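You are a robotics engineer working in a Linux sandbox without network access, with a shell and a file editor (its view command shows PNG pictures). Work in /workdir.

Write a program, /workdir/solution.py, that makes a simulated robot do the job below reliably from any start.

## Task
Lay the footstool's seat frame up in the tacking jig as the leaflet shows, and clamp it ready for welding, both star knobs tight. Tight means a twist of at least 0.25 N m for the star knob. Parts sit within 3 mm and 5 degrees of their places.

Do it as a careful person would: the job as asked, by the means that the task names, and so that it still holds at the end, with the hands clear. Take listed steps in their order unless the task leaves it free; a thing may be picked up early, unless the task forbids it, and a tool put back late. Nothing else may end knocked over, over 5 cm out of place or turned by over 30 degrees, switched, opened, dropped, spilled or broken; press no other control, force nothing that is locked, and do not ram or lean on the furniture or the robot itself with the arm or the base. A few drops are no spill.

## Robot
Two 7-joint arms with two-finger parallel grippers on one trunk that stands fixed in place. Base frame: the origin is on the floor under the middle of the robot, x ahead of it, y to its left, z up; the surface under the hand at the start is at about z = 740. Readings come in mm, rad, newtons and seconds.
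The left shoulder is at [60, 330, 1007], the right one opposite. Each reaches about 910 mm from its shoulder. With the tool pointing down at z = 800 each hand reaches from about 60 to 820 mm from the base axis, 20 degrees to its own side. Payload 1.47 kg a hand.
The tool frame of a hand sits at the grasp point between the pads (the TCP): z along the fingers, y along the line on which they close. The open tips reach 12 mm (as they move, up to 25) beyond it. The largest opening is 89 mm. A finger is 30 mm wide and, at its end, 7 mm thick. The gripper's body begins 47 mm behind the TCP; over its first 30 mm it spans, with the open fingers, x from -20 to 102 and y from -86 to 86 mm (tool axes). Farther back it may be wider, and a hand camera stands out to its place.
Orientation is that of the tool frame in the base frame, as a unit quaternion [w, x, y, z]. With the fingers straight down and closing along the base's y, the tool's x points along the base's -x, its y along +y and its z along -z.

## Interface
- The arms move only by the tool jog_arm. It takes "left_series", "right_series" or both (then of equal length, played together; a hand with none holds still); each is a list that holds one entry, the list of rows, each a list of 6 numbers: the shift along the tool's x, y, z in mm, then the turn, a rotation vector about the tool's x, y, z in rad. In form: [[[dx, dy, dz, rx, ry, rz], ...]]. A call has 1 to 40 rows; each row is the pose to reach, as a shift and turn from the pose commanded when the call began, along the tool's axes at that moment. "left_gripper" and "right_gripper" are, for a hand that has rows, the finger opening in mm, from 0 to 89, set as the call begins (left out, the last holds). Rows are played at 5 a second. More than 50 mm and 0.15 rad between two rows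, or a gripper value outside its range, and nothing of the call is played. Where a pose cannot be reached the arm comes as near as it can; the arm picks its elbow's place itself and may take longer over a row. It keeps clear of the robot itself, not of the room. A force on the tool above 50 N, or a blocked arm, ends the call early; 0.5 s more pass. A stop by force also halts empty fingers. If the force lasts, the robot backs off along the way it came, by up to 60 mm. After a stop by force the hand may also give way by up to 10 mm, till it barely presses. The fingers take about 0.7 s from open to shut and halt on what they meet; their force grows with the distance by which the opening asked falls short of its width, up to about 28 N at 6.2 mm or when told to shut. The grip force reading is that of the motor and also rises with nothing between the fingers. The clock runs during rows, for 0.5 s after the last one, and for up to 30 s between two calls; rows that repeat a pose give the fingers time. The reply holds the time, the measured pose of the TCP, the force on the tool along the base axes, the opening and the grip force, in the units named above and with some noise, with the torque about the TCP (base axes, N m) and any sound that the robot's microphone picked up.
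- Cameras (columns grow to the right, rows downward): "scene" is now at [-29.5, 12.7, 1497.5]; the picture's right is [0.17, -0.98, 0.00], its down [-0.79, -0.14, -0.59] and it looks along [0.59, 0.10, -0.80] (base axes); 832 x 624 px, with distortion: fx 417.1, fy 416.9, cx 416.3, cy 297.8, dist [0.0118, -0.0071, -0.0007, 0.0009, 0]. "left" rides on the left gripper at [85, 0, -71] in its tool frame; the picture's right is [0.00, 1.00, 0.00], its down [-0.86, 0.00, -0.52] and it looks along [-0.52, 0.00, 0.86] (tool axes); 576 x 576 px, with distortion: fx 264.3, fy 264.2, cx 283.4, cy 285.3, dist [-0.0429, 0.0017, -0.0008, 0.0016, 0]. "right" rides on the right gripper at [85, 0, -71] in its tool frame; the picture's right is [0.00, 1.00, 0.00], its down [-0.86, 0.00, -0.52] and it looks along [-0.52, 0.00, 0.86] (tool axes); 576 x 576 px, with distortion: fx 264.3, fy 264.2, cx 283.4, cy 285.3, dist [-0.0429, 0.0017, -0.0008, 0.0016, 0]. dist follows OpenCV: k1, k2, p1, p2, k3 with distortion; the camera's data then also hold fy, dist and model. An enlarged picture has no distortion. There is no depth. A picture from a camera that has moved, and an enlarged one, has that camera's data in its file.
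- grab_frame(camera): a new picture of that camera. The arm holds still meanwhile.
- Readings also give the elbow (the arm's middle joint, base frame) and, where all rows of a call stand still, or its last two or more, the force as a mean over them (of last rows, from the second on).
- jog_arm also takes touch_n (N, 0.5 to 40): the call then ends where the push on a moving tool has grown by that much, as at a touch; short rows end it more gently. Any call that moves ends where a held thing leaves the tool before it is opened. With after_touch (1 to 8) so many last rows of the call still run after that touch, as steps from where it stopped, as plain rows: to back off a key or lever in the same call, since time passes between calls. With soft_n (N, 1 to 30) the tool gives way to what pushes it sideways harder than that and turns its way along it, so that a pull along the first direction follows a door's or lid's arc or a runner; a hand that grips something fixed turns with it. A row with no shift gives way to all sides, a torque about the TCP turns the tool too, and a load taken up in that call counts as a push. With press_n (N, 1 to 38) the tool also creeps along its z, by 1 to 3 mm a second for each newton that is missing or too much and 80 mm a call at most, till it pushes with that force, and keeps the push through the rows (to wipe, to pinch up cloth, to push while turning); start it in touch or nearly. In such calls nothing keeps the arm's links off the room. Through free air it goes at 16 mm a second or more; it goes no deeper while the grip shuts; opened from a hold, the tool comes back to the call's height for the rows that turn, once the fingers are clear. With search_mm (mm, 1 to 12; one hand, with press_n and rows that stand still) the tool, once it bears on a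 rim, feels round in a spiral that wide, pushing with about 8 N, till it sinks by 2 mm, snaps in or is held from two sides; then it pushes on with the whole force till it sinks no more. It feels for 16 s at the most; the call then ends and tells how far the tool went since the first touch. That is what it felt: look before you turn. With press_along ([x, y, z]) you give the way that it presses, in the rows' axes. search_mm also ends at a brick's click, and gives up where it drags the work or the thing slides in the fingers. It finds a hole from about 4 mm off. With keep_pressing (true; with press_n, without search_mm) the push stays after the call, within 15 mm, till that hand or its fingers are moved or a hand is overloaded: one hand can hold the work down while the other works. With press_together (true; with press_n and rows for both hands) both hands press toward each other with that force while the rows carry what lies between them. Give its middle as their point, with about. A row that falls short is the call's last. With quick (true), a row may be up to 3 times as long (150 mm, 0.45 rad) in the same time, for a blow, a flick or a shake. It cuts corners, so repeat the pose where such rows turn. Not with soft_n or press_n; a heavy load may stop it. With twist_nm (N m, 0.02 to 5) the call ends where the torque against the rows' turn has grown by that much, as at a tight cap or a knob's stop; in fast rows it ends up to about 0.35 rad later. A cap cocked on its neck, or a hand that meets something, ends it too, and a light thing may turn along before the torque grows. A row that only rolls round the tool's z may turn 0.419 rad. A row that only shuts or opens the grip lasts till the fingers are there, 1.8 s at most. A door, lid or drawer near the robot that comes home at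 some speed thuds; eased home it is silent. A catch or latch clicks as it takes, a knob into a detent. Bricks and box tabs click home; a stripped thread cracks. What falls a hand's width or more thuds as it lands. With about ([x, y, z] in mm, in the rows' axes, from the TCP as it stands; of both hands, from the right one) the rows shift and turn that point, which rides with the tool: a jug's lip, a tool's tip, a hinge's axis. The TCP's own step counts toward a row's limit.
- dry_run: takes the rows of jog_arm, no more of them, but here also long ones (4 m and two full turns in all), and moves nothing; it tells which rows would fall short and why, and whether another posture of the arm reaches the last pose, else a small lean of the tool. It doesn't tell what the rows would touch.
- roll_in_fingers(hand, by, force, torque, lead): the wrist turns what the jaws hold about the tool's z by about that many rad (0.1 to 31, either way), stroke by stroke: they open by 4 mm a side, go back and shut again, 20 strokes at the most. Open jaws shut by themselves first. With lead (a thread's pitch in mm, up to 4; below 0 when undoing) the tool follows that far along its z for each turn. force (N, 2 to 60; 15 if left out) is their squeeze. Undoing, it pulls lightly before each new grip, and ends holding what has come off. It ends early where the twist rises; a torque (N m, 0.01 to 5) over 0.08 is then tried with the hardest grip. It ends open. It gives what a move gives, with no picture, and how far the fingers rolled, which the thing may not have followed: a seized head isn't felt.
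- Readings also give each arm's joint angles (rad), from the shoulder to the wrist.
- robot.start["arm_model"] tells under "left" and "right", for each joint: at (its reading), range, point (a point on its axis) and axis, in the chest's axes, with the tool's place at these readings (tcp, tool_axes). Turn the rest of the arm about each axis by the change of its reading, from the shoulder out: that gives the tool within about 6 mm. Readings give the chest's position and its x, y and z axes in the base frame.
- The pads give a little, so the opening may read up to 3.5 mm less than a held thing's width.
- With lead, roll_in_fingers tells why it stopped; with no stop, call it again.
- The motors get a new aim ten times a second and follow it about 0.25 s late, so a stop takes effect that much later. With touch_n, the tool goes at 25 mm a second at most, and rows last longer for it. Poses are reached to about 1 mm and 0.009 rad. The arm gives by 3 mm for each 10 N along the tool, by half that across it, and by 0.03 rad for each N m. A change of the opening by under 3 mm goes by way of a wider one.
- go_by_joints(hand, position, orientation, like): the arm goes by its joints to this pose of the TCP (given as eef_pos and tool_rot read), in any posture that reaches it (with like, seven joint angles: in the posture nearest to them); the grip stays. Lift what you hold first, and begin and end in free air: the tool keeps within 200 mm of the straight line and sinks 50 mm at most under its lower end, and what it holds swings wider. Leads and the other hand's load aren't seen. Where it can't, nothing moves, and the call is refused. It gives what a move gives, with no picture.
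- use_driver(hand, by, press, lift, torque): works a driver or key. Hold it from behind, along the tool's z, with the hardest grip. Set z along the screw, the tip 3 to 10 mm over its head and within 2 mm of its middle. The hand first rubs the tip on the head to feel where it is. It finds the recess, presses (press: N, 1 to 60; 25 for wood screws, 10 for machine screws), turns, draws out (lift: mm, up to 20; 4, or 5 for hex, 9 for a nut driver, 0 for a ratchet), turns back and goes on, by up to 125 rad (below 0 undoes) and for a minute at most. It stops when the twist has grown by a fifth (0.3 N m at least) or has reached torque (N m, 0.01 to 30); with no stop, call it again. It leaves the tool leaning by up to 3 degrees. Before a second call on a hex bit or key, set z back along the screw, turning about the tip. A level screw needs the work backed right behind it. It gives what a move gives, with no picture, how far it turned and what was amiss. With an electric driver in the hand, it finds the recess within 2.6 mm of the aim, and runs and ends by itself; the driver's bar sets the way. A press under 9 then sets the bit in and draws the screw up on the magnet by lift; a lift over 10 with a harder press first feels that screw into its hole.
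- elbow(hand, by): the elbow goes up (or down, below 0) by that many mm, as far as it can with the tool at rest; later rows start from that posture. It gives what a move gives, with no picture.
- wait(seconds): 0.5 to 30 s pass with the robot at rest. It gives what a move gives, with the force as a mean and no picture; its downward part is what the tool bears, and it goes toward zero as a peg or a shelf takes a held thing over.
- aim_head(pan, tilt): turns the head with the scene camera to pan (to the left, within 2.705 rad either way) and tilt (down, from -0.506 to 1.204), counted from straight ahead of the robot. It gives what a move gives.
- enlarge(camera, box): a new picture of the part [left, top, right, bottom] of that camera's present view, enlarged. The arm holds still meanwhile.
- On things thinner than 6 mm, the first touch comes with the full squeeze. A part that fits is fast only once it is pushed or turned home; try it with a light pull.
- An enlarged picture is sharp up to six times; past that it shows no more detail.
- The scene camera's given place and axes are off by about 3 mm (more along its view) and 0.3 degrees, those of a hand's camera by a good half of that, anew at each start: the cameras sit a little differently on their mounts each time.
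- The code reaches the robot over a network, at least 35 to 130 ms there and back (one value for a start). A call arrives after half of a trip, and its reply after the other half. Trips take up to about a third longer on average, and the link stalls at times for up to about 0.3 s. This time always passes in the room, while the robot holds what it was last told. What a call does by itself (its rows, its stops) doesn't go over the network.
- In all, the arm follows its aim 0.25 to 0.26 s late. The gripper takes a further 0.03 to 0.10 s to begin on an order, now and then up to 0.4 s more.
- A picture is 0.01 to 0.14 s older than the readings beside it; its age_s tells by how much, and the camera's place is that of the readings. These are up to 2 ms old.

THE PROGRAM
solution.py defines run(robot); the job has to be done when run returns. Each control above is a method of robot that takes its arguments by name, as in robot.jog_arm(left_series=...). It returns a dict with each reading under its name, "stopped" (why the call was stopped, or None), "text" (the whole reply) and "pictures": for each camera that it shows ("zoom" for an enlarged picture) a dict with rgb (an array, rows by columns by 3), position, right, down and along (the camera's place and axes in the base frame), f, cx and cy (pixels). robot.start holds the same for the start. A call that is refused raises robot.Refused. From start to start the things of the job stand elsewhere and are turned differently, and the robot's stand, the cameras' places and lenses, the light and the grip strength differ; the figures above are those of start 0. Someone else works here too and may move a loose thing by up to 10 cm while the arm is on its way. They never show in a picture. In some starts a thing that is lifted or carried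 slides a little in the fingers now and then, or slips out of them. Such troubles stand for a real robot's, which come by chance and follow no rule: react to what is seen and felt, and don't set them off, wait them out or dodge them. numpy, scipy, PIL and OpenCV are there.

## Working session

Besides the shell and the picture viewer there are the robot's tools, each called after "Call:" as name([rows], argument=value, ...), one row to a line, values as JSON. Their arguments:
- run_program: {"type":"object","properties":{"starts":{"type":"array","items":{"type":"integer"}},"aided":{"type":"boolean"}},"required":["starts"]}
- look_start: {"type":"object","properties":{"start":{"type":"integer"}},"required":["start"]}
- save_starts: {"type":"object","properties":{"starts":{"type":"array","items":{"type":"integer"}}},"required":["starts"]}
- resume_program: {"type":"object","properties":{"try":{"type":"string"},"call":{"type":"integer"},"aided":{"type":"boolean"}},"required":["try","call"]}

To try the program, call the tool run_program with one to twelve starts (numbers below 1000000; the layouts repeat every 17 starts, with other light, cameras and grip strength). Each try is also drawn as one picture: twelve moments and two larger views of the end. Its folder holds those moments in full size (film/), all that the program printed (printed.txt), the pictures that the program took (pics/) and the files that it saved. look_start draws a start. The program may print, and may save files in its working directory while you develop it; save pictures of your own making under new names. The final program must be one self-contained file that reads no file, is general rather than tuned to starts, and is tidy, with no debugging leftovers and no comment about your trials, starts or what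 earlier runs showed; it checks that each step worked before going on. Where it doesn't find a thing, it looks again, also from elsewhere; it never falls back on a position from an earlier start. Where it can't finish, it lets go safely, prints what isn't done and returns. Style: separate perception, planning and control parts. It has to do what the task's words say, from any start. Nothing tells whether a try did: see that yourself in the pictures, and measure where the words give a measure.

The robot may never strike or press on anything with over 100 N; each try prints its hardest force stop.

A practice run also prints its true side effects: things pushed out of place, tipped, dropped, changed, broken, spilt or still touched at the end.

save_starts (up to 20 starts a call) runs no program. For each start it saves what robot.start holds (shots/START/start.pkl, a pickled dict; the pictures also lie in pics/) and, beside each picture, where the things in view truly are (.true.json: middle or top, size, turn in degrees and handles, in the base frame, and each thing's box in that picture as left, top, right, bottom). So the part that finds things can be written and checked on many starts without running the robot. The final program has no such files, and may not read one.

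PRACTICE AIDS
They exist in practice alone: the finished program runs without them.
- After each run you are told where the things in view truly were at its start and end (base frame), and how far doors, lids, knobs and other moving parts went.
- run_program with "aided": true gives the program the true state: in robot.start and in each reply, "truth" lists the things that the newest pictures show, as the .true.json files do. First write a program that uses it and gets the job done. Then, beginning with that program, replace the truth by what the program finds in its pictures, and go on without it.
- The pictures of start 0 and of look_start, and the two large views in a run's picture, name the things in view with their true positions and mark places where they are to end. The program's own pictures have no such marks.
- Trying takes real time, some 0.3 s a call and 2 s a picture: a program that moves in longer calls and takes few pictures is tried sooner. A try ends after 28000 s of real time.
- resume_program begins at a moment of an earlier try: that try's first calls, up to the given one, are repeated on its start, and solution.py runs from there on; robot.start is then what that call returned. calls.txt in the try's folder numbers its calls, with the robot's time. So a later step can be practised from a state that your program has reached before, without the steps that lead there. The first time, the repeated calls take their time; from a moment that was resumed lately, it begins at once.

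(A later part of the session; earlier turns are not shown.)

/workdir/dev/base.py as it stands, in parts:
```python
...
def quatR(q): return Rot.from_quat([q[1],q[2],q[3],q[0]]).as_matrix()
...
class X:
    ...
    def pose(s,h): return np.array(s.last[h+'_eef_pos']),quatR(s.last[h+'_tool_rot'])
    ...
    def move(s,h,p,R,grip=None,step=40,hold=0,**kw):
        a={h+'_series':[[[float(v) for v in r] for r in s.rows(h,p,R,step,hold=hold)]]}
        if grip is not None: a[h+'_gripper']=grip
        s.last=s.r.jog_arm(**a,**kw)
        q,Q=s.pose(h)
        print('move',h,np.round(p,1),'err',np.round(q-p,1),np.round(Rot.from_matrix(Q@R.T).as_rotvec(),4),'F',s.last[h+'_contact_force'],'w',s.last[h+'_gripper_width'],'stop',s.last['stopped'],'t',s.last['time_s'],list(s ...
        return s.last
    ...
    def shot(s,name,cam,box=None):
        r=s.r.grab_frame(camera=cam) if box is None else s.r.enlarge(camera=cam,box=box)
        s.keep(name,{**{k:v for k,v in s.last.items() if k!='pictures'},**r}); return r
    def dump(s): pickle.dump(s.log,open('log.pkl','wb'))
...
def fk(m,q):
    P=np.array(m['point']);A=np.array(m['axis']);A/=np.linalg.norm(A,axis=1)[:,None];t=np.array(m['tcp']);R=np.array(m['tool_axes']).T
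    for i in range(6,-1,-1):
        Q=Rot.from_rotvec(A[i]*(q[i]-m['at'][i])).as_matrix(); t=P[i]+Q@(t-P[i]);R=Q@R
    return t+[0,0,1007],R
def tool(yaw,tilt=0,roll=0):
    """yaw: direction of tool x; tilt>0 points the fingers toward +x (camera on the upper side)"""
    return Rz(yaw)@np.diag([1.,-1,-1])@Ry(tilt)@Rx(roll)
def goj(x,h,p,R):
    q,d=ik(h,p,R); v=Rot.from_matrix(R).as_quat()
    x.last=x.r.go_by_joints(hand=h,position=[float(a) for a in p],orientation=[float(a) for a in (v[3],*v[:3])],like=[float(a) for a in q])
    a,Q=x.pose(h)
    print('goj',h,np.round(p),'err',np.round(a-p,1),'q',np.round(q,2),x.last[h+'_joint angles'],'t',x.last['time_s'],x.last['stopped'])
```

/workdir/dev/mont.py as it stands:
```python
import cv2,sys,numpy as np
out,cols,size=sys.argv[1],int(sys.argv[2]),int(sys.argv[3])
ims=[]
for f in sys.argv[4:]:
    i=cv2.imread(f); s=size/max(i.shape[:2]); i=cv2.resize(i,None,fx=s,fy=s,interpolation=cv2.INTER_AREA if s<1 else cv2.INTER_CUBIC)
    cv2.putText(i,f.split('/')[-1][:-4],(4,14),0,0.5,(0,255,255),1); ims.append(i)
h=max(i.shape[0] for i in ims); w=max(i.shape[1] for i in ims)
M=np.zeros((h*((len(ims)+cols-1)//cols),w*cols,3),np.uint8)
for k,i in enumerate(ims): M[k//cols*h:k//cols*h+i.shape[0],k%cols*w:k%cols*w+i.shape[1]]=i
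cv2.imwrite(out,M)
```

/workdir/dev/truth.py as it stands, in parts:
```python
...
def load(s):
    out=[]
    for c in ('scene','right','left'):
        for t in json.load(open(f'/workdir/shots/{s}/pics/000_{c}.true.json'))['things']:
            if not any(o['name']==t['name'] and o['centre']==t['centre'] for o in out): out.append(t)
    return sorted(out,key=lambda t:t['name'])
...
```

Call:
run_program(starts=[14])

```text
start 14: the program ran to its end; ended at 132 s after 112 calls; force stops 0; side effects: none; picture: runs/004_start14/film.png
truly, at the start (base frame, mm): blue stop pin middle [404.0, 141.0, 772.0], turned 109.0 degrees; blue stop pin middle [415.0, 437.0, 762.0], turned 37.0 degrees; blue stop pin middle [748.0, 175.0, 747.0], turned -91.0 degrees; blue stop pin middle [356.0, 337.0, 747.0], turned 90.0 degrees; long tube middle [555.0, 195.0, 760.0], turned 0.0 degrees; short tube middle [471.0, 248.0, 760.0], turned 0.0 degrees; red clamp bar middle [615.0, 305.0, 756.0], turned 0.0 degrees; long tube middle [555.0, -215.0, 760.0], turned 0.0 degrees; short tube middle [639.0, 248.0, 760.0], turned 0.0 degrees; red clamp bar middle [615.0, -325.0, 756.0], turned 0.0 degrees; thin tube middle [471.0, -268.0, 757.0], turned 0.0 degrees; thin tube middle [754.0, -331.0, 747.0], turned -106.0 degrees; thin tube middle [427.0, -80.0, 757.0], turned -90.0 degrees; round leg socket middle [684.0, -456.0, 761.0], turned -137.0 degrees; round leg socket middle [537.0, -422.0, 771.0], turned 171.0 degrees; round leg socket middle [617.0, -279.0, 771.0], turned -133.0 degrees
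truly, at the end (base frame, mm): blue stop pin middle [404.0, 141.0, 772.0], turned 109.0 degrees; blue stop pin middle [415.0, 437.0, 762.0], turned 37.0 degrees; blue stop pin middle [748.0, 175.0, 747.0], turned -91.0 degrees; blue stop pin middle [356.0, 337.0, 747.0], turned 90.0 degrees; long tube middle [555.0, 195.0, 760.0], turned 0.0 degrees; short tube middle [471.0, 248.0, 760.0], turned 0.0 degrees; red clamp bar middle [615.0, 305.0, 756.0], turned 0.0 degrees; long tube middle [559.0, -194.0, 760.0], turned -8.0 degrees; short tube middle [639.0, 248.0, 760.0], turned 0.0 degrees; red clamp bar middle [615.0, -325.0, 756.0], turned 0.0 degrees; thin tube middle [471.0, -268.0, 757.0], turned 0.0 degrees; thin tube middle [754.0, -331.0, 747.0], turned -106.0 degrees; thin tube middle [427.0, -80.0, 757.0], turned -90.0 degrees; round leg socket middle [684.0, -456.0, 761.0], turned -137.0 degrees; round leg socket middle [537.0, -422.0, 771.0], turned 171.0 degrees; round leg socket middle [617.0, -279.0, 771.0], turned -133.0 degrees
touch 25 [439.2, -160.4, 795.0] [-0.5, 0.2, -0.5] 24.9 0.1
move right [ 440 -160  790] err [2.  0.3 5.2] [ 0.002 -0.004  0.002] F [-2.1, -0.6, 10.7] w 15.3 stop None t 102.7 []
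move right [ 440 -160  750] err [ 1.   0.5 45.3] [0.004 0.    0.004] F [0.5, 0.5, 0.4] w 14.6 stop stopped in row 2 (right hand): the force on the tool changed by as much as was asked; the commanded pose now lies on the row's line, as far along as the tool got t 103.8 []
  touch 15 [440.0, -159.7, 795.3] [-0.2, -0.3, 0.5] 14.6 0.1
move right [ 440 -160  790] err [1.5 1.2 4.1] [ 0.004  0.008 -0.006] F [-3.7, 0.6, 9.4] w 0.0 stop None t 106.2 []
move right [ 440 -160  750] err [ 1.3  1.2 43.7] [ 0.004  0.006 -0.006] F [-0.5, 0.8, -0.1] w 0.0 stop stopped in row 2 (right hand): the force on the tool changed by as much as was asked; the commanded pose now lies on the row's line, as far along as the tool got t 107.1 []
  touch 0 [441.2, -160.1, 793.9] [1.2, 0.6, 0.2] 0.0 22.3
move right [ 440 -160  950] err [-2.7  0.5 -0.3] [-0.006 -0.004  0.004] F [-0.5, 0.4, 0.0] w 0.0 stop None t 109.5 []
move right [ 520 -100  950] err [2.5 2.1 1. ] [0.002 0.004 0.   ] F [0.9, 0.3, -0.1] w 88.8 stop None t 110.7 []
move left [ 500  300 1000] err [-0.3 -1.7 -0.4] [0.0029 0.0053 0.0011] F [-0.2, -0.2, 0.8] w 88.8 stop None t 113.1 []
move left [520 200 980] err [0.9 1.9 1.1] [ 0.0005 -0.0078  0.0036] F [-1.0, -0.2, 0.1] w 88.8 stop None t 115.6 []
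move right [ 520 -100  950] err [ 0.5 -0.2 -0.3] [-0.006  0.     0.   ] F [-0.6, 0.8, -0.1] w 88.8 stop None t 117.2 []
move right [ 520 -100  950] err [ 0.5 -0.3 -0.3] [0.004 0.    0.   ] F [0.1, -0.5, 0.4] w 49.6 stop None t 118.8 []
move right [ 520 -100  950] err [-0.7 -0.2  0.7] [0.004 0.    0.   ] F [-0.2, 0.4, -0.1] w 19.7 stop None t 120.5 []
move right [ 520 -100  950] err [ 0.5 -0.1 -0.5] [-0.006  0.     0.   ] F [0.2, -0.7, 0.2] w 0.0 stop None t 122.2 []
move right [ 520 -100  950] err [-0.6 -0.5 -0.2] [0.0014 0.0014 0.    ] F [-1.1, 0.0, -1.4] w 88.9 stop None t 125.3 []
move right [ 520 -100  950] err [-0.6 -0.6 -0.2] [ 0.0014  0.0014 -0.0028] F [0.3, -0.9, 0.1] w 88.9 stop None t 126.8 []
move right [ 520 -100  950] err [ 0.9 -0.6 -0.1] [0.0014 0.0014 0.0057] F [0.6, 0.7, -0.3] w 50.4 stop None t 128.5 []
move right [ 520 -100  950] err [-0.5  0.4 -0.2] [ 0.0014  0.0014 -0.0028] F [0.2, 0.0, 0.3] w 20.0 stop None t 130.1 []
move right [ 520 -100  950] err [-0.6  0.6 -0.2] [-0.0085 -0.0085 -0.0028] F [-0.8, 0.8, -0.2] w 0.0 stop None t 131.7 []
```

```bash
cd /workdir/runs/004_start14; cut -c1-170 printed.txt | grep -v "^left\|^chest\|^head" | head -96 | sed 's/stop None//; s/\[\]//; s/F \[.*\] w/w/' ; python3 /workdir/dev/mont.py /workdir/dev/m.png 4 400 $(ls pics/*.png | tail -n 13)
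```

```text
goj left [ 450  420 1000] err [ 0.1 -0.1  0.2] q [-0.23 -0.25 -0.    2.21  0.    1.19 -0.03] [-0.201, -0.251, -0.024, 2.208, -0.003, 1.187, -0.024] t 3.8 None
goj right [ 450 -420 1000] err [-0.4  0.2  0.1] q [-0.23 -0.25  0.    2.21  0.    1.19 -0.03] [-0.22, -0.255, -0.005, 2.211, -0.002, 1.182, -0.026] t 7.3 None
move left [ 560  200 1000] err [-1.4  0.9  1.3] [0.0028 0.0035 0.0056] w 88.8  t 10.2 
move left [589.2 -10.  997.4] err [ 2.2 -1.3 -1.7] [-0.0016 -0.0003 -0.0042] w 88.8  t 13.1 
   q [0.4, 0.426, 0.267, 1.459, -0.253, 1.117, 0.724] [ 0.61  0.4  -0.    1.47 -0.13  1.11  0.66]
move left [574.5  11.1 995.6] err [-0.4  0.4  0.1] [-0.002  -0.0041  0.0043] w 88.8  t 15.3 
   q [0.152, 0.244, 0.421, 1.773, -0.037, 0.85, -0.23] [ 0.53  0.23  0.    1.76  0.1   0.86 -0.33]
move left [594.6  -4.2 997.4] err [-0.7  0.7  0.4] [ 0.0045 -0.0014 -0.001 ] w 88.8  t 17.6 
   q [0.127, 0.499, 0.51, 1.382, -0.087, 1.196, -0.904] [ 0.5   0.46 -0.    1.38  0.18  1.2  -1.06]
move left [570.6 -43.5 993.8] err [ 0.   0.6 -0.6] [-0.0018 -0.0009  0.0009] w 88.8  t 19.8 
   q [0.283, 0.644, 0.562, 1.152, -0.326, 1.431, -1.403] [ 0.63  0.59  0.    1.15 -0.    1.4  -1.57]
move left [610.  -48.7 993.8] err [-0.  -2.1  0.4] [-0.0005  0.0028  0.0018] w 88.8  t 22.4 
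   q [0.456, 0.841, 0.356, 0.761, -0.258, 1.574, -0.501] [ 0.6   0.8  -0.    0.8  -0.    1.54 -0.6 ]
move left [636.5 -10.  993.8] err [ 0.6  1.7 -0.4] [ 0.     0.004 -0.004] w 88.8  t 25.3 
   q [0.459, 0.824, 0.164, 0.768, -0.119, 1.559, 0.569] [ 0.53  0.82  0.    0.77 -0.    1.55  0.53]
move left [617.4  24.9 993.8] err [-0.1 -0.7 -0.7] [0.0018 0.001  0.0006] w 88.8  t 27.9 
   q [0.463, 0.604, 0.065, 1.127, -0.037, 1.412, 1.522] [ 0.5   0.6  -0.    1.13  0.    1.41  1.5 ]
move left [503.4  70.  866.2] err [0.9 0.8 0. ] [ 0.     -0.0073  0.    ] w 88.8  t 30.5 
   q [0.433, 0.145, 0.129, 2.265, -0.379, 0.501, 0.869] [ 0.56  0.14  0.    2.26 -0.33  0.5   0.84]
move left [603.4 -90.  866.2] err [-1.4 -1.2 -0.6] [ 0.    -0.003  0.   ] w 88.8  t 32.5 
   q [0.6, 0.686, 0.145, 1.442, -0.394, 0.824, 0.944] [ 0.71  0.68  0.    1.44 -0.27  0.8   0.87]
move left [ 500  200 1000] err [ 3.5 -0.7 -0.3] [ 0.     0.002 -0.004] w 88.8  t 35.0 
move left [ 450  420 1000] err [-0.7  1.7 -0.5] [-0.0002  0.002   0.0023] w 88.8  t 36.8 
move right [ 560 -200 1000] err [0.5 0.3 1.1] [-0.0008  0.0039 -0.0013] w 88.8  t 39.0 
move right [589.2 -10.  997.4] err [ 0.8 -0.3  1.7] [ 0.0024  0.0017 -0.0038] w 88.8  t 40.9 
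   q [0.349, 0.374, 0.281, 1.525, -0.239, 1.1, 0.7] [ 0.58  0.36 -0.    1.53 -0.12  1.08  0.63]
move right [574.5 -31.1 995.6] err [-0.1  0.3 -2.5] [ 0.001   0.0019 -0.    ] w 88.8  t 43.3 
   q [0.115, 0.216, 0.419, 1.813, -0.002, 0.841, -0.286] [ 0.5   0.2   0.    1.81  0.12  0.85 -0.36]
move right [594.6 -15.8 997.4] err [ 0.2 -0.2  0.4] [ 0.0012 -0.0017  0.0024] w 88.8  t 45.5 
   q [0.091, 0.461, 0.501, 1.436, -0.056, 1.178, -0.949] [ 0.47  0.42  0.    1.43  0.18  1.19 -1.09]
move right [570.6  23.5 993.8] err [-0.7 -0.1  0.4] [ 0.0008 -0.0072 -0.0009] w 88.8  t 47.8 
   q [0.234, 0.583, 0.56, 1.243, -0.305, 1.393, -1.429] [ 0.61  0.53  0.    1.24  0.    1.37 -1.59]
move right [610.   28.7 993.8] err [ 0.8  0.5 -0.5] [0.0016 0.0083 0.0038] w 88.8  t 50.4 
   q [0.4, 0.761, 0.356, 0.901, -0.237, 1.52, -0.527] [ 0.58  0.72  0.    0.94 -0.    1.49 -0.62]
move right [636.5 -10.  993.8] err [-1.  -0.4  0.4] [-0.004 -0.002  0.   ] w 88.8  t 53.2 
   q [0.433, 0.737, 0.15, 0.913, -0.105, 1.499, 0.552] [0.51 0.74 0.   0.91 0.   1.5  0.51]
move right [617.4 -44.9 993.8] err [ 0.4 -0.3 -0. ] [-0.001  -0.0018 -0.006 ] w 88.8  t 55.8 
   q [0.483, 0.553, -0.016, 1.206, 0.007, 1.379, 1.473] [0.47 0.56 0.   1.2  0.   1.38 1.47]
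move right [503.4  70.  866.2] err [-0.9 -0.1 -0.4] [-0.0006 -0.001   0.004 ] w 88.8  t 58.4 
   q [0.648, 0.405, 0.155, 1.883, -0.436, 0.688, 1.096] [ 0.79  0.4   0.    1.88 -0.34  0.67  1.04]
move right [603.4 -90.  866.2] err [-0.4  0.2  0.2] [-0.0003 -0.001   0.002 ] w 88.8  t 60.5 
   q [0.337, 0.365, 0.112, 1.962, -0.312, 0.564, 0.679] [ 0.44  0.36 -0.    1.96 -0.24  0.56  0.63]
move right [ 500 -200 1000] err [-0.3 -0.8  0.4] [ 0.006 -0.004  0.   ] w 88.8  t 62.3 
move right [ 450 -420 1000] err [1.  2.5 1.1] [-0.0016  0.0042 -0.0023] w 88.8  t 64.0 
move right [ 440 -160  900] err [-1.6 -2.2 -1. ] [-0.008  0.002 -0.004] w 88.8  t 66.0 
move right [ 440 -160  900] err [ 0.4  0.  -0.3] [0.008 0.004 0.006] w 88.8  t 67.0 
move right [ 440 -160  900] err [0.1 0.2 0.6] [ 0.    -0.008 -0.002] w 88.8  t 67.9 
move right [ 440 -160  850] err [-0.2  0.4 -1.3] [-0.002  0.006 -0.002] w 88.8  t 68.8 
move right [ 440 -160  850] err [ 0.5 -0.8 -0.1] [-0.002 -0.004 -0.002] w 88.8  t 69.8 
move right [ 440 -160  850] err [0.2 0.3 0.6] [-0.002  0.006 -0.002] w 88.8  t 70.8 
move right [ 441 -160  850] err [0.1 0.2 0.5] [ 0.006 -0.004  0.006] w 88.8  t 71.5 
move right [ 441 -160  850] err [-0.9  0.3 -1. ] [-0.002 -0.004 -0.002] w 88.8  t 72.5 
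move right [ 441 -160  850] err [ 0.4 -0.3 -0.1] [-0.002  0.006 -0.002] w 88.8  t 73.4 
move right [ 441.5 -160.5  850. ] err [-0.4  0.   0.5] [-0.002 -0.004 -0.002] w 88.8  t 74.3 
move right [ 441.5 -160.5  850. ] err [ 0.5 -0.3 -0.8] [0.004 0.002 0.006] w 88.8  t 75.3 
move right [ 441.5 -160.5  850. ] err [ 0.2 -0.3  0.5] [ 0.004  0.002 -0.004] w 88.8  t 76.2 
move right [ 443 -158  848] err [-0.8  1.1 -0.2] [-0.006  0.002 -0.004] w 88.8  t 77.0 
move right [ 443 -158  848] err [ 0.1 -0.3 -0.3] [ 0.002 -0.004  0.006] w 88.8  t 77.9 
move right [ 443 -158  848] err [ 0.3 -0.5  0.8] [ 0.002 -0.006  0.006] w 88.8  t 78.9 
[443.2, -158.5, 848.7] [-0.001, 1.0, 0.003, 0.002] [0.5, 0.6, -0.2] [0.03, 0.01, -0.01]
[443.2, -158.5, 848.7] [-0.001, 1.0, 0.003, 0.002] [0.7, -0.2, -0.3] [-0.01, 0.03, -0.03]
[443.2, -158.5, 848.7] [-0.001, 1.0, 0.003, 0.002] [-0.3, -0.3, -0.6] [0.02, -0.01, -0.03]
[443.2, -158.5, 848.7] [-0.001, 1.0, 0.003, 0.002] [0.3, 0.0, 0.7] [-0.01, 0.0, 0.0]
move right [ 440 -160  790] err [-0.9  0.3  0.1] [ 0.     0.006 -0.004] w 88.8  t 84.7 
move right [ 440 -160  750] err [ 1.  -0.5 32.2] [ 0.     0.004 -0.004] w 88.8 stop stopped in row 6 (right hand): the force on the tool changed by as
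time_s: 86.5
right_eef_pos: [441.0, -160.5, 782.2]
right_tool_rot: [0.0, 1.0, -0.002, -0.002]
right_contact_force: [-0.7, -0.7, 0.0]
right_wrist_torque: [-0.05, 0.03, 0.02]
right_gripper_width: 88.8
right_finger_force: 0.0
right_joint angles: [0.211, 0.178, 0.201, 2.44, -0.066, 0.532, 0.469]
right_elbow: [158.0, -299.7, 1286.1]
right joints allow a turn about the tool's z of: [2.618, -4.189]
stopped in row 6 (right hand): the force on the tool changed by as much as was asked; the commanded pose now lies on the row's line, as far along as the tool got
  touch 89 [440.9, -160.4, 782.2] [0.2, 0.2, -0.1] 88.8 0.1
move right [ 440 -160  790] err [-1.3  0.3  0. ] [ 0.     0.006 -0.004] w 70.0  t 89.0 
move right [ 440 -160  750] err [-1.1  0.3 38.8] [ 0.     0.004 -0.004] w 70.0 stop stopped in row 3 (right hand): the force on the tool changed by as
  touch 70 [438.9, -159.7, 788.8] [-0.2, 0.4, 0.7] 70.0 0.3
move right [ 440 -160  790] err [0.7 1.2 2. ] [-0.006 -0.004  0.002] w 50.3  t 92.5 
move right [ 440 -160  750] err [ 0.7  1.4 42.5] [-0.004 -0.002  0.004] w 50.0 stop stopped in row 2 (right hand): the force on the tool changed by as 
  touch 50 [440.7, -158.9, 792.5] [-0.7, 0.7, 1.3] 50.0 0.1
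move right [ 440 -160  790] err [1.5 0.3 4.4] [-0.006 -0.004  0.002] w 35.1  t 95.9 
move right [ 440 -160  750] err [ 0.2 -0.6 44.5] [-0.004  0.     0.004] w 35.1 stop stopped in row 2 (right hand): the force on the tool changed by as 
  touch 35 [440.1, -160.7, 794.6] [1.2, -0.3, 0.2] 34.5 0.1
move right [ 440 -160  790] err [1.2 0.7 4.9] [-0.004 -0.004 -0.008] w 25.3  t 99.3 
move right [ 440 -160  750] err [ 0.1  0.8 45.1] [-0.004 -0.002 -0.006] w 24.9 stop stopped in row 2 (right hand): the force on the tool changed by as m
  touch 25 [439.2, -160.4, 795.0] [-0.5, 0.2, -0.5] 24.9 0.1
move right [ 440 -160  790] err [2.  0.3 5.2] [ 0.002 -0.004  0.002] w 15.3  t 102.7 
move right [ 440 -160  750] err [ 1.   0.5 45.3] [0.004 0.    0.004] w 14.6 stop stopped in row 2 (right hand): the force on the tool changed by as much
  touch 15 [440.0, -159.7, 795.3] [-0.2, -0.3, 0.5] 14.6 0.1
move right [ 440 -160  790] err [1.5 1.2 4.1] [ 0.004  0.008 -0.006] w 0.0  t 106.2 
move right [ 440 -160  750] err [ 1.3  1.2 43.7] [ 0.004  0.006 -0.006] w 0.0 stop stopped in row 2 (right hand): the force on the tool changed by as 
  touch 0 [441.2, -160.1, 793.9] [1.2, 0.6, 0.2] 0.0 22.3
move right [ 440 -160  950] err [-2.7  0.5 -0.3] [-0.006 -0.004  0.004] w 0.0  t 109.5 
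```

View /workdir/dev/m.png

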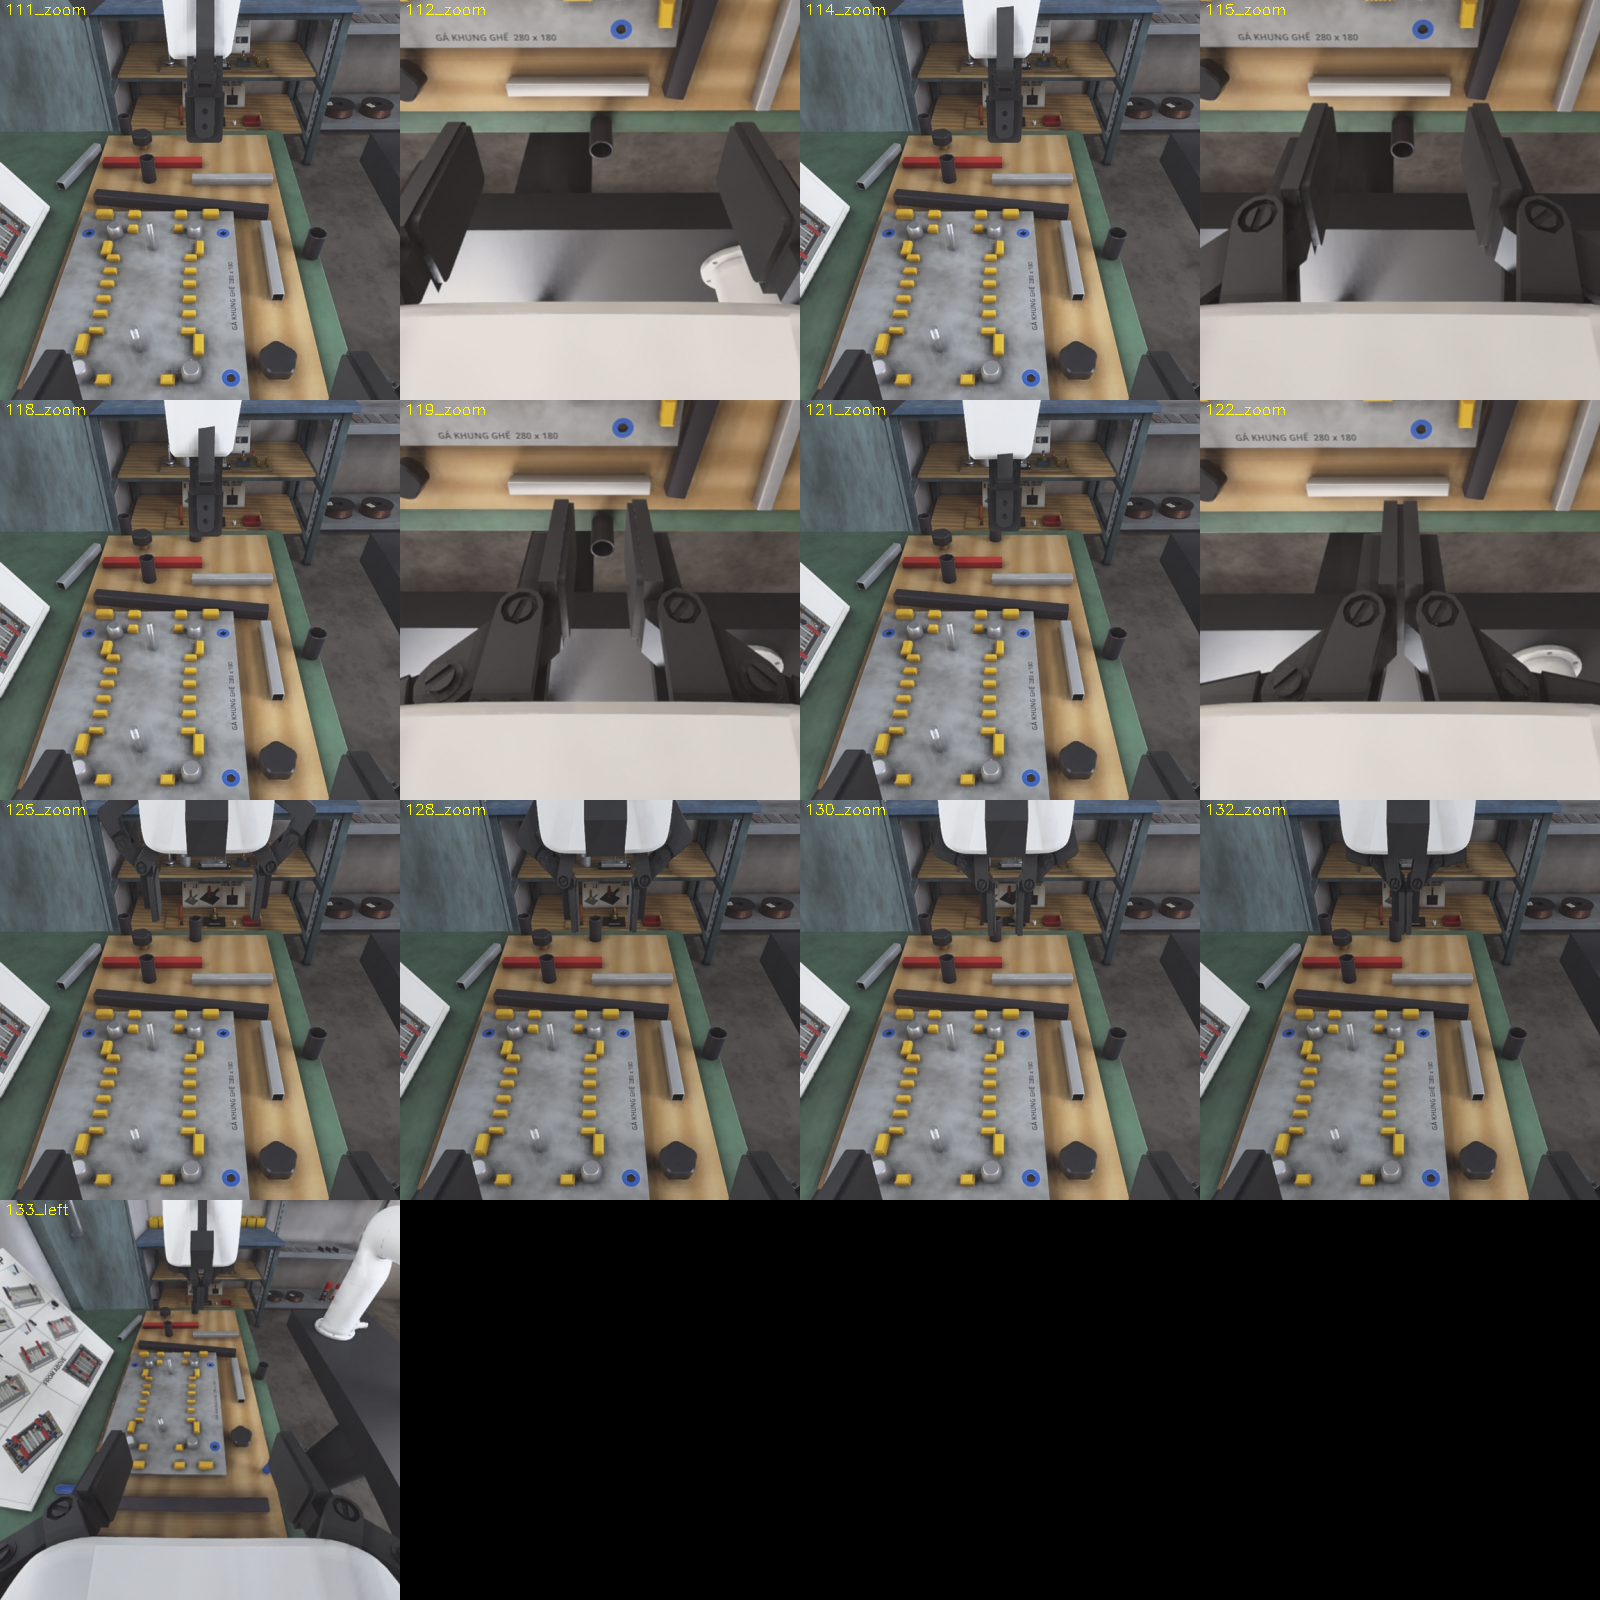

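```bash
cd /workdir
cat dev/base.py > solution.py; cat >> solution.py <<'E'
def run(robot):
    x=X(robot)
    h='right'
    goj(x,h,[500,-200,950],tool(0.3))
    def step(row,n,name):
        p0,R0=x.pose(h); out=[]
        for k in range(n):
            x.last=robot.jog_arm(right_series=[[row]])
            p,R=x.pose(h); out.append(np.r_[R0.T@(p-p0),1000*Rot.from_matrix(R0.T@R).as_rotvec()])
        out=np.array(out); i=int(np.argmax(np.abs(row)))
        print(name,row); 
        for j in range(6):
            if np.ptp(out[:,j])>(0.25 if j<3 else 2.5) or j==i: print('   ',j,' '.join('%.1f'%v for v in out[:,j]))
    step([0,0,0,0,0,0],4,'zero')
    step([0.2,0,0,0,0,0],14,'x')
    step([-0.2,0,0,0,0,0],14,'-x')
    step([0,0,0.2,0,0,0],14,'z')
    step([0,0,0,0,0.002,0],14,'ry')
    step([0,0,0,0,-0.002,0],14,'-ry')
    step([0,0,0,0,0,0.002],14,'rz')
    x.last=robot.jog_arm(right_series=[[[40,0,0,0,0,0],[80,0,0,0,0,0]]])
    for k in range(3):
        print(x.last['right_eef_pos']); x.last=robot.wait(seconds=0.5)
    x.move(h,[520,-100,950],tool(np.pi/2),grip=25)
    goj(x,'left',[500,130,960],tool(-np.pi/2,1.75))
    x.shot('g','left'); x.shot('g','left',[180,160,390,370])
    x.move(h,[520,-100,950],tool(0),grip=25)
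    x.shot('g','left'); x.shot('g','left',[180,160,390,370])
    x.shot('s','scene')
    x.dump()
E
cat > dev/vis.py <<'E'
import numpy as np, cv2, pickle
from scipy.spatial.transform import Rotation as Rot
from scipy.optimize import least_squares
np.set_printoptions(precision=2,suppress=True,linewidth=200)
class V:
    def __init__(s,p,d=None):
        s.rgb=p['rgb'];R=np.array([p['right'],p['down'],p['along']]).T;u,_,vt=np.linalg.svd(R);s.R=u@vt;s.p=np.array(p['position'],float)
        s.f=p['f'];s.fy=p.get('fy',p['f']);s.c=np.array([p['cx'],p['cy']])
        if d is not None: s.p=s.p+s.R@d[:3]; s.R=s.R@Rot.from_rotvec(d[3:6]).as_matrix()
    def proj(s,P):
        q=(np.asarray(P)-s.p)@s.R; return q[...,:2]/q[...,2:]*[s.f,s.fy]+s.c
    def bp(s,uv,z):
        n=(np.asarray(uv,float)-s.c)/[s.f,s.fy]; d=np.concatenate([n,np.ones(n.shape[:-1]+(1,))],-1)@s.R.T
        return s.p+d*((z-s.p[2])/d[...,2:])
    def ortho(s,x0,x1,y0,y1,z,res):
        X,Y=np.meshgrid(np.arange(x0,x1,res),np.arange(y0,y1,res),indexing='ij'); uv=s.proj(np.stack([X,Y,X*0+z],-1)).astype(np.float32)
        return cv2.remap(s.rgb,uv[...,0],uv[...,1],cv2.INTER_CUBIC)
E
cat > dev/ba.py <<'E'
exec(open('dev/vis.py').read())
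L=pickle.load(open('runs/004_start14/log.pkl','rb'))
obs=[];views=[]
rings=np.array([[595+a*97.5,-10+b*110,760] for a in(-1,1) for b in(-1,1)])
k=0
for n,r in L:
    if n not in('jig','scenejig'): continue
    p=r['pictures']['zoom']; cam=2 if n=='scenejig' else (0 if k<9 else 1); k+=n=='jig'
    v=V(p); views.append((cam,p))
    for i,c in enumerate(rings):
        o=v.ortho(c[0]-20,c[0]+20,c[1]-20,c[1]+20,760,0.2).astype(float)
        b=(o[...,2]-o[...,0])/(o.sum(-1)+30); m=(b>0.5*np.percentile(b,95)+0.5*np.median(b)).astype(np.uint8)
        if np.percentile(b,95)<0.1: continue
        cs=cv2.findContours(m,cv2.RETR_EXTERNAL,cv2.CHAIN_APPROX_NONE)[0]; C=max(cs,key=len)[:,0,::-1]*0.2-20
        A=np.c_[2*C,np.ones(len(C))]; s=np.linalg.lstsq(A,(C**2).sum(1),rcond=None)[0]; rad=np.sqrt(s[2]+s[0]**2+s[1]**2)
        e=np.std(np.linalg.norm(C-s[:2],axis=1))
        if e<0.25: obs.append((len(views)-1,i,v.proj(c+[s[0],s[1],0]),rad))
print(len(obs),np.mean([o[3] for o in obs]),views[1][1]['f'],views[1][1]['rgb'].shape)
def res(x,show=False):
    P=x[:12].reshape(4,3); out=[]
    for vi,i,uv,_ in obs:
        cam,p=views[vi]; v=V(p,x[12+6*cam:18+6*cam]); out.append((v.proj(P[i])-uv)*np.linalg.norm(P[i]-v.p)/v.f)
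    if show:
        for vi in range(len(views)): print(vi,np.array([o for o,ob in zip(out,obs) if ob[0]==vi]).ravel())
    return np.r_[np.ravel(out)/0.1,(x[12:].reshape(3,6)/[2,2,2,.004,.004,.004]).ravel()]
s=least_squares(res,np.r_[rings.ravel(),np.zeros(18)],x_scale='jac'); res(s.x,True)
print(s.x[:12].reshape(4,3)); print(s.x[12:].reshape(3,6)*[1,1,1,1000,1000,1000])
sd=np.sqrt(np.diag(np.linalg.inv(s.jac.T@s.jac))); print(sd[:12],sd[12:].reshape(3,6)*[1,1,1,1000,1000,1000])
pickle.dump((views,s.x),open('dev/ba14.pkl','wb'))
E
python3 dev/ba.py
```

```text
64 9.309908164710876 472.8 (576, 576, 3)
0 [-0.07  0.03  0.03 -0.02  0.   -0.05  0.03  0.05]
1 [-0.41  0.85 -0.29  0.97 -0.58  1.03  0.1   1.16]
2 [0.35 0.23 0.7  0.35 0.67 0.43 0.93 0.26]
3 [ 0.79 -0.29  0.98 -0.35  1.02 -0.59  0.99 -0.44]
4 [ 0.51 -1.99  0.62 -1.73  0.06 -1.5   0.53 -1.33]
5 [ 0.64 -0.44  0.87 -0.28  0.94 -0.62  0.9  -0.58]
6 [-0.8   0.83 -0.48  0.8  -0.98  1.14 -0.08  0.9 ]
7 [-1.72  0.41 -1.78 -0.07 -1.88  0.3  -2.26  0.33]
8 [-0.17  0.39]
9 [-0.15  0.02]
10 [-0.64 -0.68 -0.52 -0.56 -0.27 -0.8  -0.81 -0.7 ]
11 [ 0.57 -0.8   0.41 -0.51  0.68 -0.57  0.49 -0.69]
12 [1.15 0.51 0.8  0.54 0.97 0.55 0.92 0.69]
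13 [0.93 1.6  0.87 1.49 0.7  1.33 0.39 1.43]
14 [ 1.08 -0.14  0.82 -0.09  1.07  0.12  1.08 -0.12]
15 [-0.46 -0.52 -0.58 -0.55  0.07 -0.75 -0.93 -0.95]
16 [-2.11  0.47 -1.94 -0.14 -2.35  0.07 -1.92  0.05]
17 [-0.21  0.11]
18 [-0.29 -0.4 ]
[[ 492.7  -119.4   765.72]
 [ 491.79  100.59  765.3 ]
 [ 687.79 -118.87  765.94]
 [ 687.05  101.15  764.99]]
[[-1.73  1.4   0.6   6.06 -2.08 -3.59]
 [-0.55 -2.07 -2.4  -2.55  2.44 -2.03]
 [-1.58  1.08  6.08 -2.49  1.79  0.  ]]
[0.09 0.11 0.12 0.1  0.09 0.12 0.1  0.09 0.12 0.08 0.11 0.12] [[0.12 0.12 0.26 0.33 0.35 0.48]
 [0.11 0.13 0.26 0.35 0.34 0.49]
 [0.89 0.86 0.8  0.9  0.94 0.61]]
```

Call:
run_program(starts=[14], aided=true)

```text
start 14: the program ran to its end; ended at 83 s after 101 calls; force stops 0; side effects: none; picture: runs/005_start14/film.png
truly, at the start (base frame, mm): blue stop pin middle [404.0, 141.0, 772.0], turned 109.0 degrees; blue stop pin middle [415.0, 437.0, 762.0], turned 37.0 degrees; blue stop pin middle [748.0, 175.0, 747.0], turned -91.0 degrees; blue stop pin middle [356.0, 337.0, 747.0], turned 90.0 degrees; long tube middle [555.0, 195.0, 760.0], turned 0.0 degrees; short tube middle [471.0, 248.0, 760.0], turned 0.0 degrees; red clamp bar middle [615.0, 305.0, 756.0], turned 0.0 degrees; long tube middle [555.0, -215.0, 760.0], turned 0.0 degrees; short tube middle [639.0, 248.0, 760.0], turned 0.0 degrees; red clamp bar middle [615.0, -325.0, 756.0], turned 0.0 degrees; thin tube middle [471.0, -268.0, 757.0], turned 0.0 degrees; thin tube middle [754.0, -331.0, 747.0], turned -106.0 degrees; thin tube middle [427.0, -80.0, 757.0], turned -90.0 degrees; round leg socket middle [684.0, -456.0, 761.0], turned -137.0 degrees; round leg socket middle [537.0, -422.0, 771.0],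 turned 171.0 degrees; round leg socket middle [617.0, -279.0, 771.0], turned -133.0 degrees
truly, at the end (base frame, mm): blue stop pin middle [404.0, 141.0, 772.0], turned 109.0 degrees; blue stop pin middle [415.0, 437.0, 762.0], turned 37.0 degrees; blue stop pin middle [748.0, 175.0, 747.0], turned -91.0 degrees; blue stop pin middle [356.0, 337.0, 747.0], turned 90.0 degrees; long tube middle [555.0, 195.0, 760.0], turned 0.0 degrees; short tube middle [471.0, 248.0, 760.0], turned 0.0 degrees; red clamp bar middle [615.0, 305.0, 756.0], turned 0.0 degrees; long tube middle [555.0, -215.0, 760.0], turned 0.0 degrees; short tube middle [639.0, 248.0, 760.0], turned 0.0 degrees; red clamp bar middle [615.0, -325.0, 756.0], turned 0.0 degrees; thin tube middle [471.0, -268.0, 757.0], turned 0.0 degrees; thin tube middle [754.0, -331.0, 747.0], turned -106.0 degrees; thin tube middle [427.0, -80.0, 757.0], turned -90.0 degrees; round leg socket middle [684.0, -456.0, 761.0], turned -137.0 degrees; round leg socket middle [537.0, -422.0, 771.0], turned 171.0 degrees; round leg socket middle [617.0, -279.0, 771.0], turned -133.0 degrees
goj right [ 500 -200  950] err [0.  0.4 0.2] q [ 0.29 -0.02  0.    2.11  0.    1.05 -0.01] [0.443, -0.017, -0.155, 2.112, -0.003, 1.049, -0.007] t 3.5 None
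zero [0, 0, 0, 0, 0, 0]
    0 -0.1 0.0 0.0 0.0
x [0.2, 0, 0, 0, 0, 0]
    0 0.0 0.7 0.8 0.8 0.8 1.8 1.9 1.8 1.8 1.9 1.9 1.9 2.5 2.7
    1 0.0 0.1 0.1 0.1 0.0 0.5 0.4 0.3 0.3 0.4 0.4 0.4 1.8 0.6
    2 0.0 0.3 0.3 0.3 0.3 0.3 0.2 0.2 0.2 0.2 0.2 0.2 0.2 0.3
-x [-0.2, 0, 0, 0, 0, 0]
    0 -0.1 -0.0 -1.0 -1.0 -1.0 -1.0 -1.0 -1.0 -1.8 -1.7 -1.7 -1.7 -1.7 -3.1
    1 0.2 0.1 -0.2 -0.1 -0.2 -0.1 -0.1 -0.2 -0.2 -0.2 -0.2 -0.2 -0.2 -0.5
    2 0.1 0.0 -0.2 0.0 -0.1 -0.1 -0.1 -0.1 -0.3 -0.2 -0.2 -0.2 -0.2 -0.1
z [0, 0, 0.2, 0, 0, 0]
    0 -0.1 -0.1 -0.1 -0.1 0.3 0.3 0.3 0.3 0.3 0.3 0.3 0.1 0.1 0.1
    2 0.9 0.8 0.8 0.8 1.9 1.8 1.8 1.8 1.8 1.8 1.8 3.1 3.0 3.0
ry [0, 0, 0, 0, 0.002, 0]
    0 0.0 0.0 0.0 -0.1 -0.1 -0.1 -0.1 -0.3 -0.3 -0.4 -0.1 -0.1 -0.1 -0.1
    1 0.0 0.0 0.0 -0.1 -0.0 -0.0 -0.0 0.4 0.5 0.5 -0.0 0.5 0.5 0.5
    3 0.0 0.0 0.0 -3.5 -3.5 -3.5 -3.5 1.6 1.6 1.6 -1.6 -1.6 -1.6 -1.6
    4 0.0 0.0 0.0 9.6 9.6 9.6 9.6 16.4 16.4 16.4 24.0 24.0 24.0 24.0
-ry [0, 0, 0, 0, -0.002, 0]
    0 0.1 0.0 0.1 0.0 0.1 0.2 0.1 0.1 0.1 0.2 0.1 0.1 0.3 0.2
    2 0.0 0.0 0.0 0.0 0.1 0.0 0.0 0.0 0.0 1.1 1.1 1.1 0.1 0.1
    3 0.0 0.0 0.0 0.0 1.5 3.2 3.2 3.5 3.5 4.7 4.7 4.7 4.7 4.7
    4 0.0 0.0 0.0 0.0 -9.9 -7.6 -7.6 -9.6 -9.6 -17.5 -17.5 -17.5 -17.5 -17.5
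rz [0, 0, 0, 0, 0, 0.002]
    0 0.0 -0.1 -0.1 -0.1 -0.1 -0.1 -0.1 -0.1 -0.1 -0.1 0.0 -0.0 -0.2 -0.2
    1 0.0 0.2 0.5 0.5 0.5 0.5 0.5 0.5 0.5 0.5 -0.7 -0.6 0.4 0.4
    2 0.0 -0.2 -0.1 -0.1 -0.1 -0.1 -0.1 -0.1 -0.1 -0.1 -0.4 -0.3 -0.2 -0.3
    3 0.0 -5.1 -5.1 -5.1 -5.1 -5.1 -5.1 -5.1 -5.1 -5.1 -5.1 -5.1 -5.1 -5.1
    4 0.0 -6.8 -6.8 -6.8 -6.8 -6.8 -6.8 -6.8 -6.8 -6.8 -6.8 -6.8 -6.8 -6.8
    5 0.0 5.9 5.9 5.9 5.9 16.1 14.1 14.1 14.1 14.1 24.0 24.0 26.3 24.0
[578.6, -178.3, 948.4]
[578.2, -178.0, 949.1]
[578.3, -178.0, 949.0]
move right [ 520 -100  950] err [-1.4 -0.7 -1.5] [-0.0014 -0.0042 -0.0028] F [0.0, -0.1, -1.0] w 24.6 stop None t 77.0 []
goj left [500 130 960] err [-0.3  0.2 -0.3] q [-0.13  0.46  0.    2.19  1.54  1.79 -2.64] [-0.136, 0.461, 0.0, 2.187, 1.534, 1.796, -2.637] t 79.5 None
move right [ 520 -100  950] err [ 0.   0.7 -0.3] [0.006 0.002 0.006] F [0.4, -0.3, 0.2] w 24.6 stop None t 82.6 []
```

```bash
cd /workdir
cat > dev/ba2.py <<'E'
exec(open('dev/ba.py').read().split('def res')[0]); exec(open('dev/base.py').read())
d=pickle.load(open('shots/14/start.pkl','rb'))
recs=[r for n,r in L if n in('jig','scenejig')]
for vi,(cam,p) in enumerate(views):
    if cam==2: continue
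    h=('left','right')[cam]; r=recs[vi]; t,Q=fk(d['arm_model'][h],r[h+'_joint angles']); Rt=quatR(r[h+'_tool_rot']); v=V(p)
    print(h,t-r[h+'_eef_pos'],1000*Rot.from_matrix(Q@Rt.T).as_rotvec(),'cam in tool',Rt.T@(v.p-r[h+'_eef_pos']),1000*Rot.from_matrix(Rt.T@v.R@np.array([[0,1,0],[-.856,0,-.517],[-.517,0,.856]])).as_rotvec())
def res(x,show=False):
    P=x[:12].reshape(4,3); out=[]
    for vi,i,uv,_ in obs:
        cam,p=views[vi]; v=V(p,x[12+6*cam:18+6*cam])
        if cam<2:
            b=x[30+6*cam:36+6*cam]; Q=Rot.from_rotvec(b[3:]).as_matrix(); c=np.array([595,-10,900]); v.p=c+Q@(v.p-c)+b[:3]; v.R=Q@v.R
        out.append((v.proj(P[i])-uv)*np.linalg.norm(P[i]-v.p)/v.f)
    if show:
        for vi in range(len(views)): print(vi,np.array([o for o,ob in zip(out,obs) if ob[0]==vi]).ravel())
    return np.r_[np.ravel(out)/0.1,(x[12:].reshape(5,6)/[2,2,2,.004,.004,.004]).ravel()]
s=least_squares(res,np.r_[rings.ravel(),np.zeros(30)],x_scale='jac'); res(s.x,True)
print(s.x[:12].reshape(4,3)); print(s.x[12:].reshape(5,6)*[1,1,1,1000,1000,1000])
pickle.dump((views,s.x),open('dev/ba14.pkl','wb'))
E
python3 dev/ba2.py;  python3 /workdir/dev/mont.py /workdir/dev/m.png 2 576 $(ls runs/005*/pics/*.png | tail -n 5 | head -4)
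```

```text
64 9.309908164710876 472.8 (576, 576, 3)
left [ 0.22 -0.2  -0.39] [ 0.88 -1.17 -0.81] cam in tool [ 86.18  -0.56 -69.64] [ 1.09  0.85 -0.04]
left [-0.36 -0.32  0.27] [ 1.59 -0.42 -1.08] cam in tool [ 85.36  -1.33 -69.83] [ 0.92 -1.82 -0.86]
left [0.11 0.07 0.69] [ 0.1  -1.02  1.16] cam in tool [ 84.65  -1.4  -69.88] [ 0.05 -1.44 -0.67]
left [-0.58 -0.29 -0.16] [-0.7   2.63 -0.22] cam in tool [ 83.86  -0.81 -70.12] [-1.19  0.95 -0.59]
left [-0.39 -0.52 -0.16] [-1.85  1.82 -1.38] cam in tool [ 84.78  -1.44 -69.95] [-1.39 -0.03  1.21]
left [ 0.38  0.32 -0.22] [ 0.34 -1.4   0.5 ] cam in tool [ 86.32  -0.55 -69.95] [ 0.62  0.59 -0.86]
left [-0.47 -1.17  0.81] [-2.03 -0.66 -0.82] cam in tool [ 85.99   0.85 -70.12] [-0.19 -0.43 -0.44]
left [-0.11 -0.15 -0.04] [ 0.19  1.36 -1.41] cam in tool [ 86.03  -0.5  -69.75] [-0.12 -1.47  0.27]
left [ 0.48  1.26 -0.43] [1.49 2.09 1.06] cam in tool [ 86.13  -1.   -69.05] [ 1.59 -1.53  0.27]
right [ 0.2  -0.74 -0.22] [ 0.3  -1.09 -0.54] cam in tool [ 83.38   0.14 -70.76] [ 2.3   0.67 -0.04]
right [0.12 0.24 0.34] [ 1.44 -2.07  0.12] cam in tool [ 83.87  -1.3  -71.23] [0.77 1.04 0.41]
right [-0.33  0.65 -0.11] [-0.83 -0.51 -0.67] cam in tool [ 85.14  -1.7  -70.4 ] [-0.38 -1.26  0.46]
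right [-0.12  0.07  0.14] [-0.53  1.74  0.58] cam in tool [ 85.72  -1.   -70.71] [ 1.66  0.97 -0.31]
right [-0.45  0.55  0.17] [-0.81  0.46  0.33] cam in tool [ 84.77  -1.62 -70.92] [ 0.46 -0.59 -0.35]
right [-0.48  0.58 -0.2 ] [-0.27  1.02  0.35] cam in tool [ 83.54  -0.32 -70.43] [ 0.62 -1.42 -0.02]
right [ 0.14 -0.03  0.49] [ 1.22 -2.23  1.32] cam in tool [ 83.99   1.34 -70.65] [ 0.97 -1.08 -1.88]
right [-0.67  0.04 -0.53] [-0.76  0.62 -0.2 ] cam in tool [ 83.51  -0.01 -71.35] [1.11 0.03 1.13]
right [-0.16 -0.21 -0.39] [ 0.54  0.63 -1.28] cam in tool [ 83.49  -0.46 -70.93] [ 1.09 -0.09 -0.16]
0 [-0.01  0.02  0.02 -0.02 -0.04 -0.    0.03  0.  ]
1 [0.12 0.03 0.16 0.06 0.13 0.01 0.11 0.01]
2 [ 0.06 -0.09  0.08 -0.19  0.11 -0.12  0.12 -0.14]
3 [ 0.09  0.28 -0.04  0.24  0.09  0.2   0.07  0.17]
4 [-0.14 -0.02 -0.17  0.12  0.    0.14  0.01  0.04]
5 [ 0.07 -0.18  0.02 -0.12 -0.06 -0.3  -0.02 -0.13]
6 [-0.16  0.08 -0.07  0.13 -0.17  0.16 -0.2   0.11]
7 [ 0.   -0.1  -0.09 -0.07 -0.11 -0.06 -0.1  -0.1 ]
8 [ 0.   -0.03]
9 [ 0.09 -0.1 ]
10 [ 0.06  0.13  0.14  0.11 -0.01  0.16  0.11  0.12]
11 [ 0.02 -0.23  0.12 -0.23 -0.04 -0.19  0.04 -0.18]
12 [-0.01  0.09 -0.08  0.08 -0.08  0.06 -0.11  0.12]
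13 [-0.21 -0.03 -0.15 -0.28 -0.13  0.08 -0.07  0.06]
14 [ 0.21 -0.14  0.21 -0.13  0.06 -0.16  0.04 -0.08]
15 [ 0.16  0.13  0.19  0.13  0.16  0.01  0.09 -0.05]
16 [-0.21  0.11 -0.17  0.12 -0.21  0.03 -0.18  0.08]
17 [0.06 0.06]
18 [-0.    0.09]
[[ 491.32 -119.33  767.73]
 [ 490.94  100.56  767.63]
 [ 686.41 -118.93  767.59]
 [ 685.98  100.91  767.46]]
[[-1.67 -0.49  0.18  1.71 -4.11 -2.8 ]
 [-0.25 -0.06 -2.02  1.28  0.1  -0.82]
 [ 0.53  0.42  4.25 -2.73 -0.57  2.89]
 [-2.5   0.08  1.67 -1.57  0.56  0.19]
 [ 0.32  0.37  2.01 -1.4   0.62  0.78]]
```

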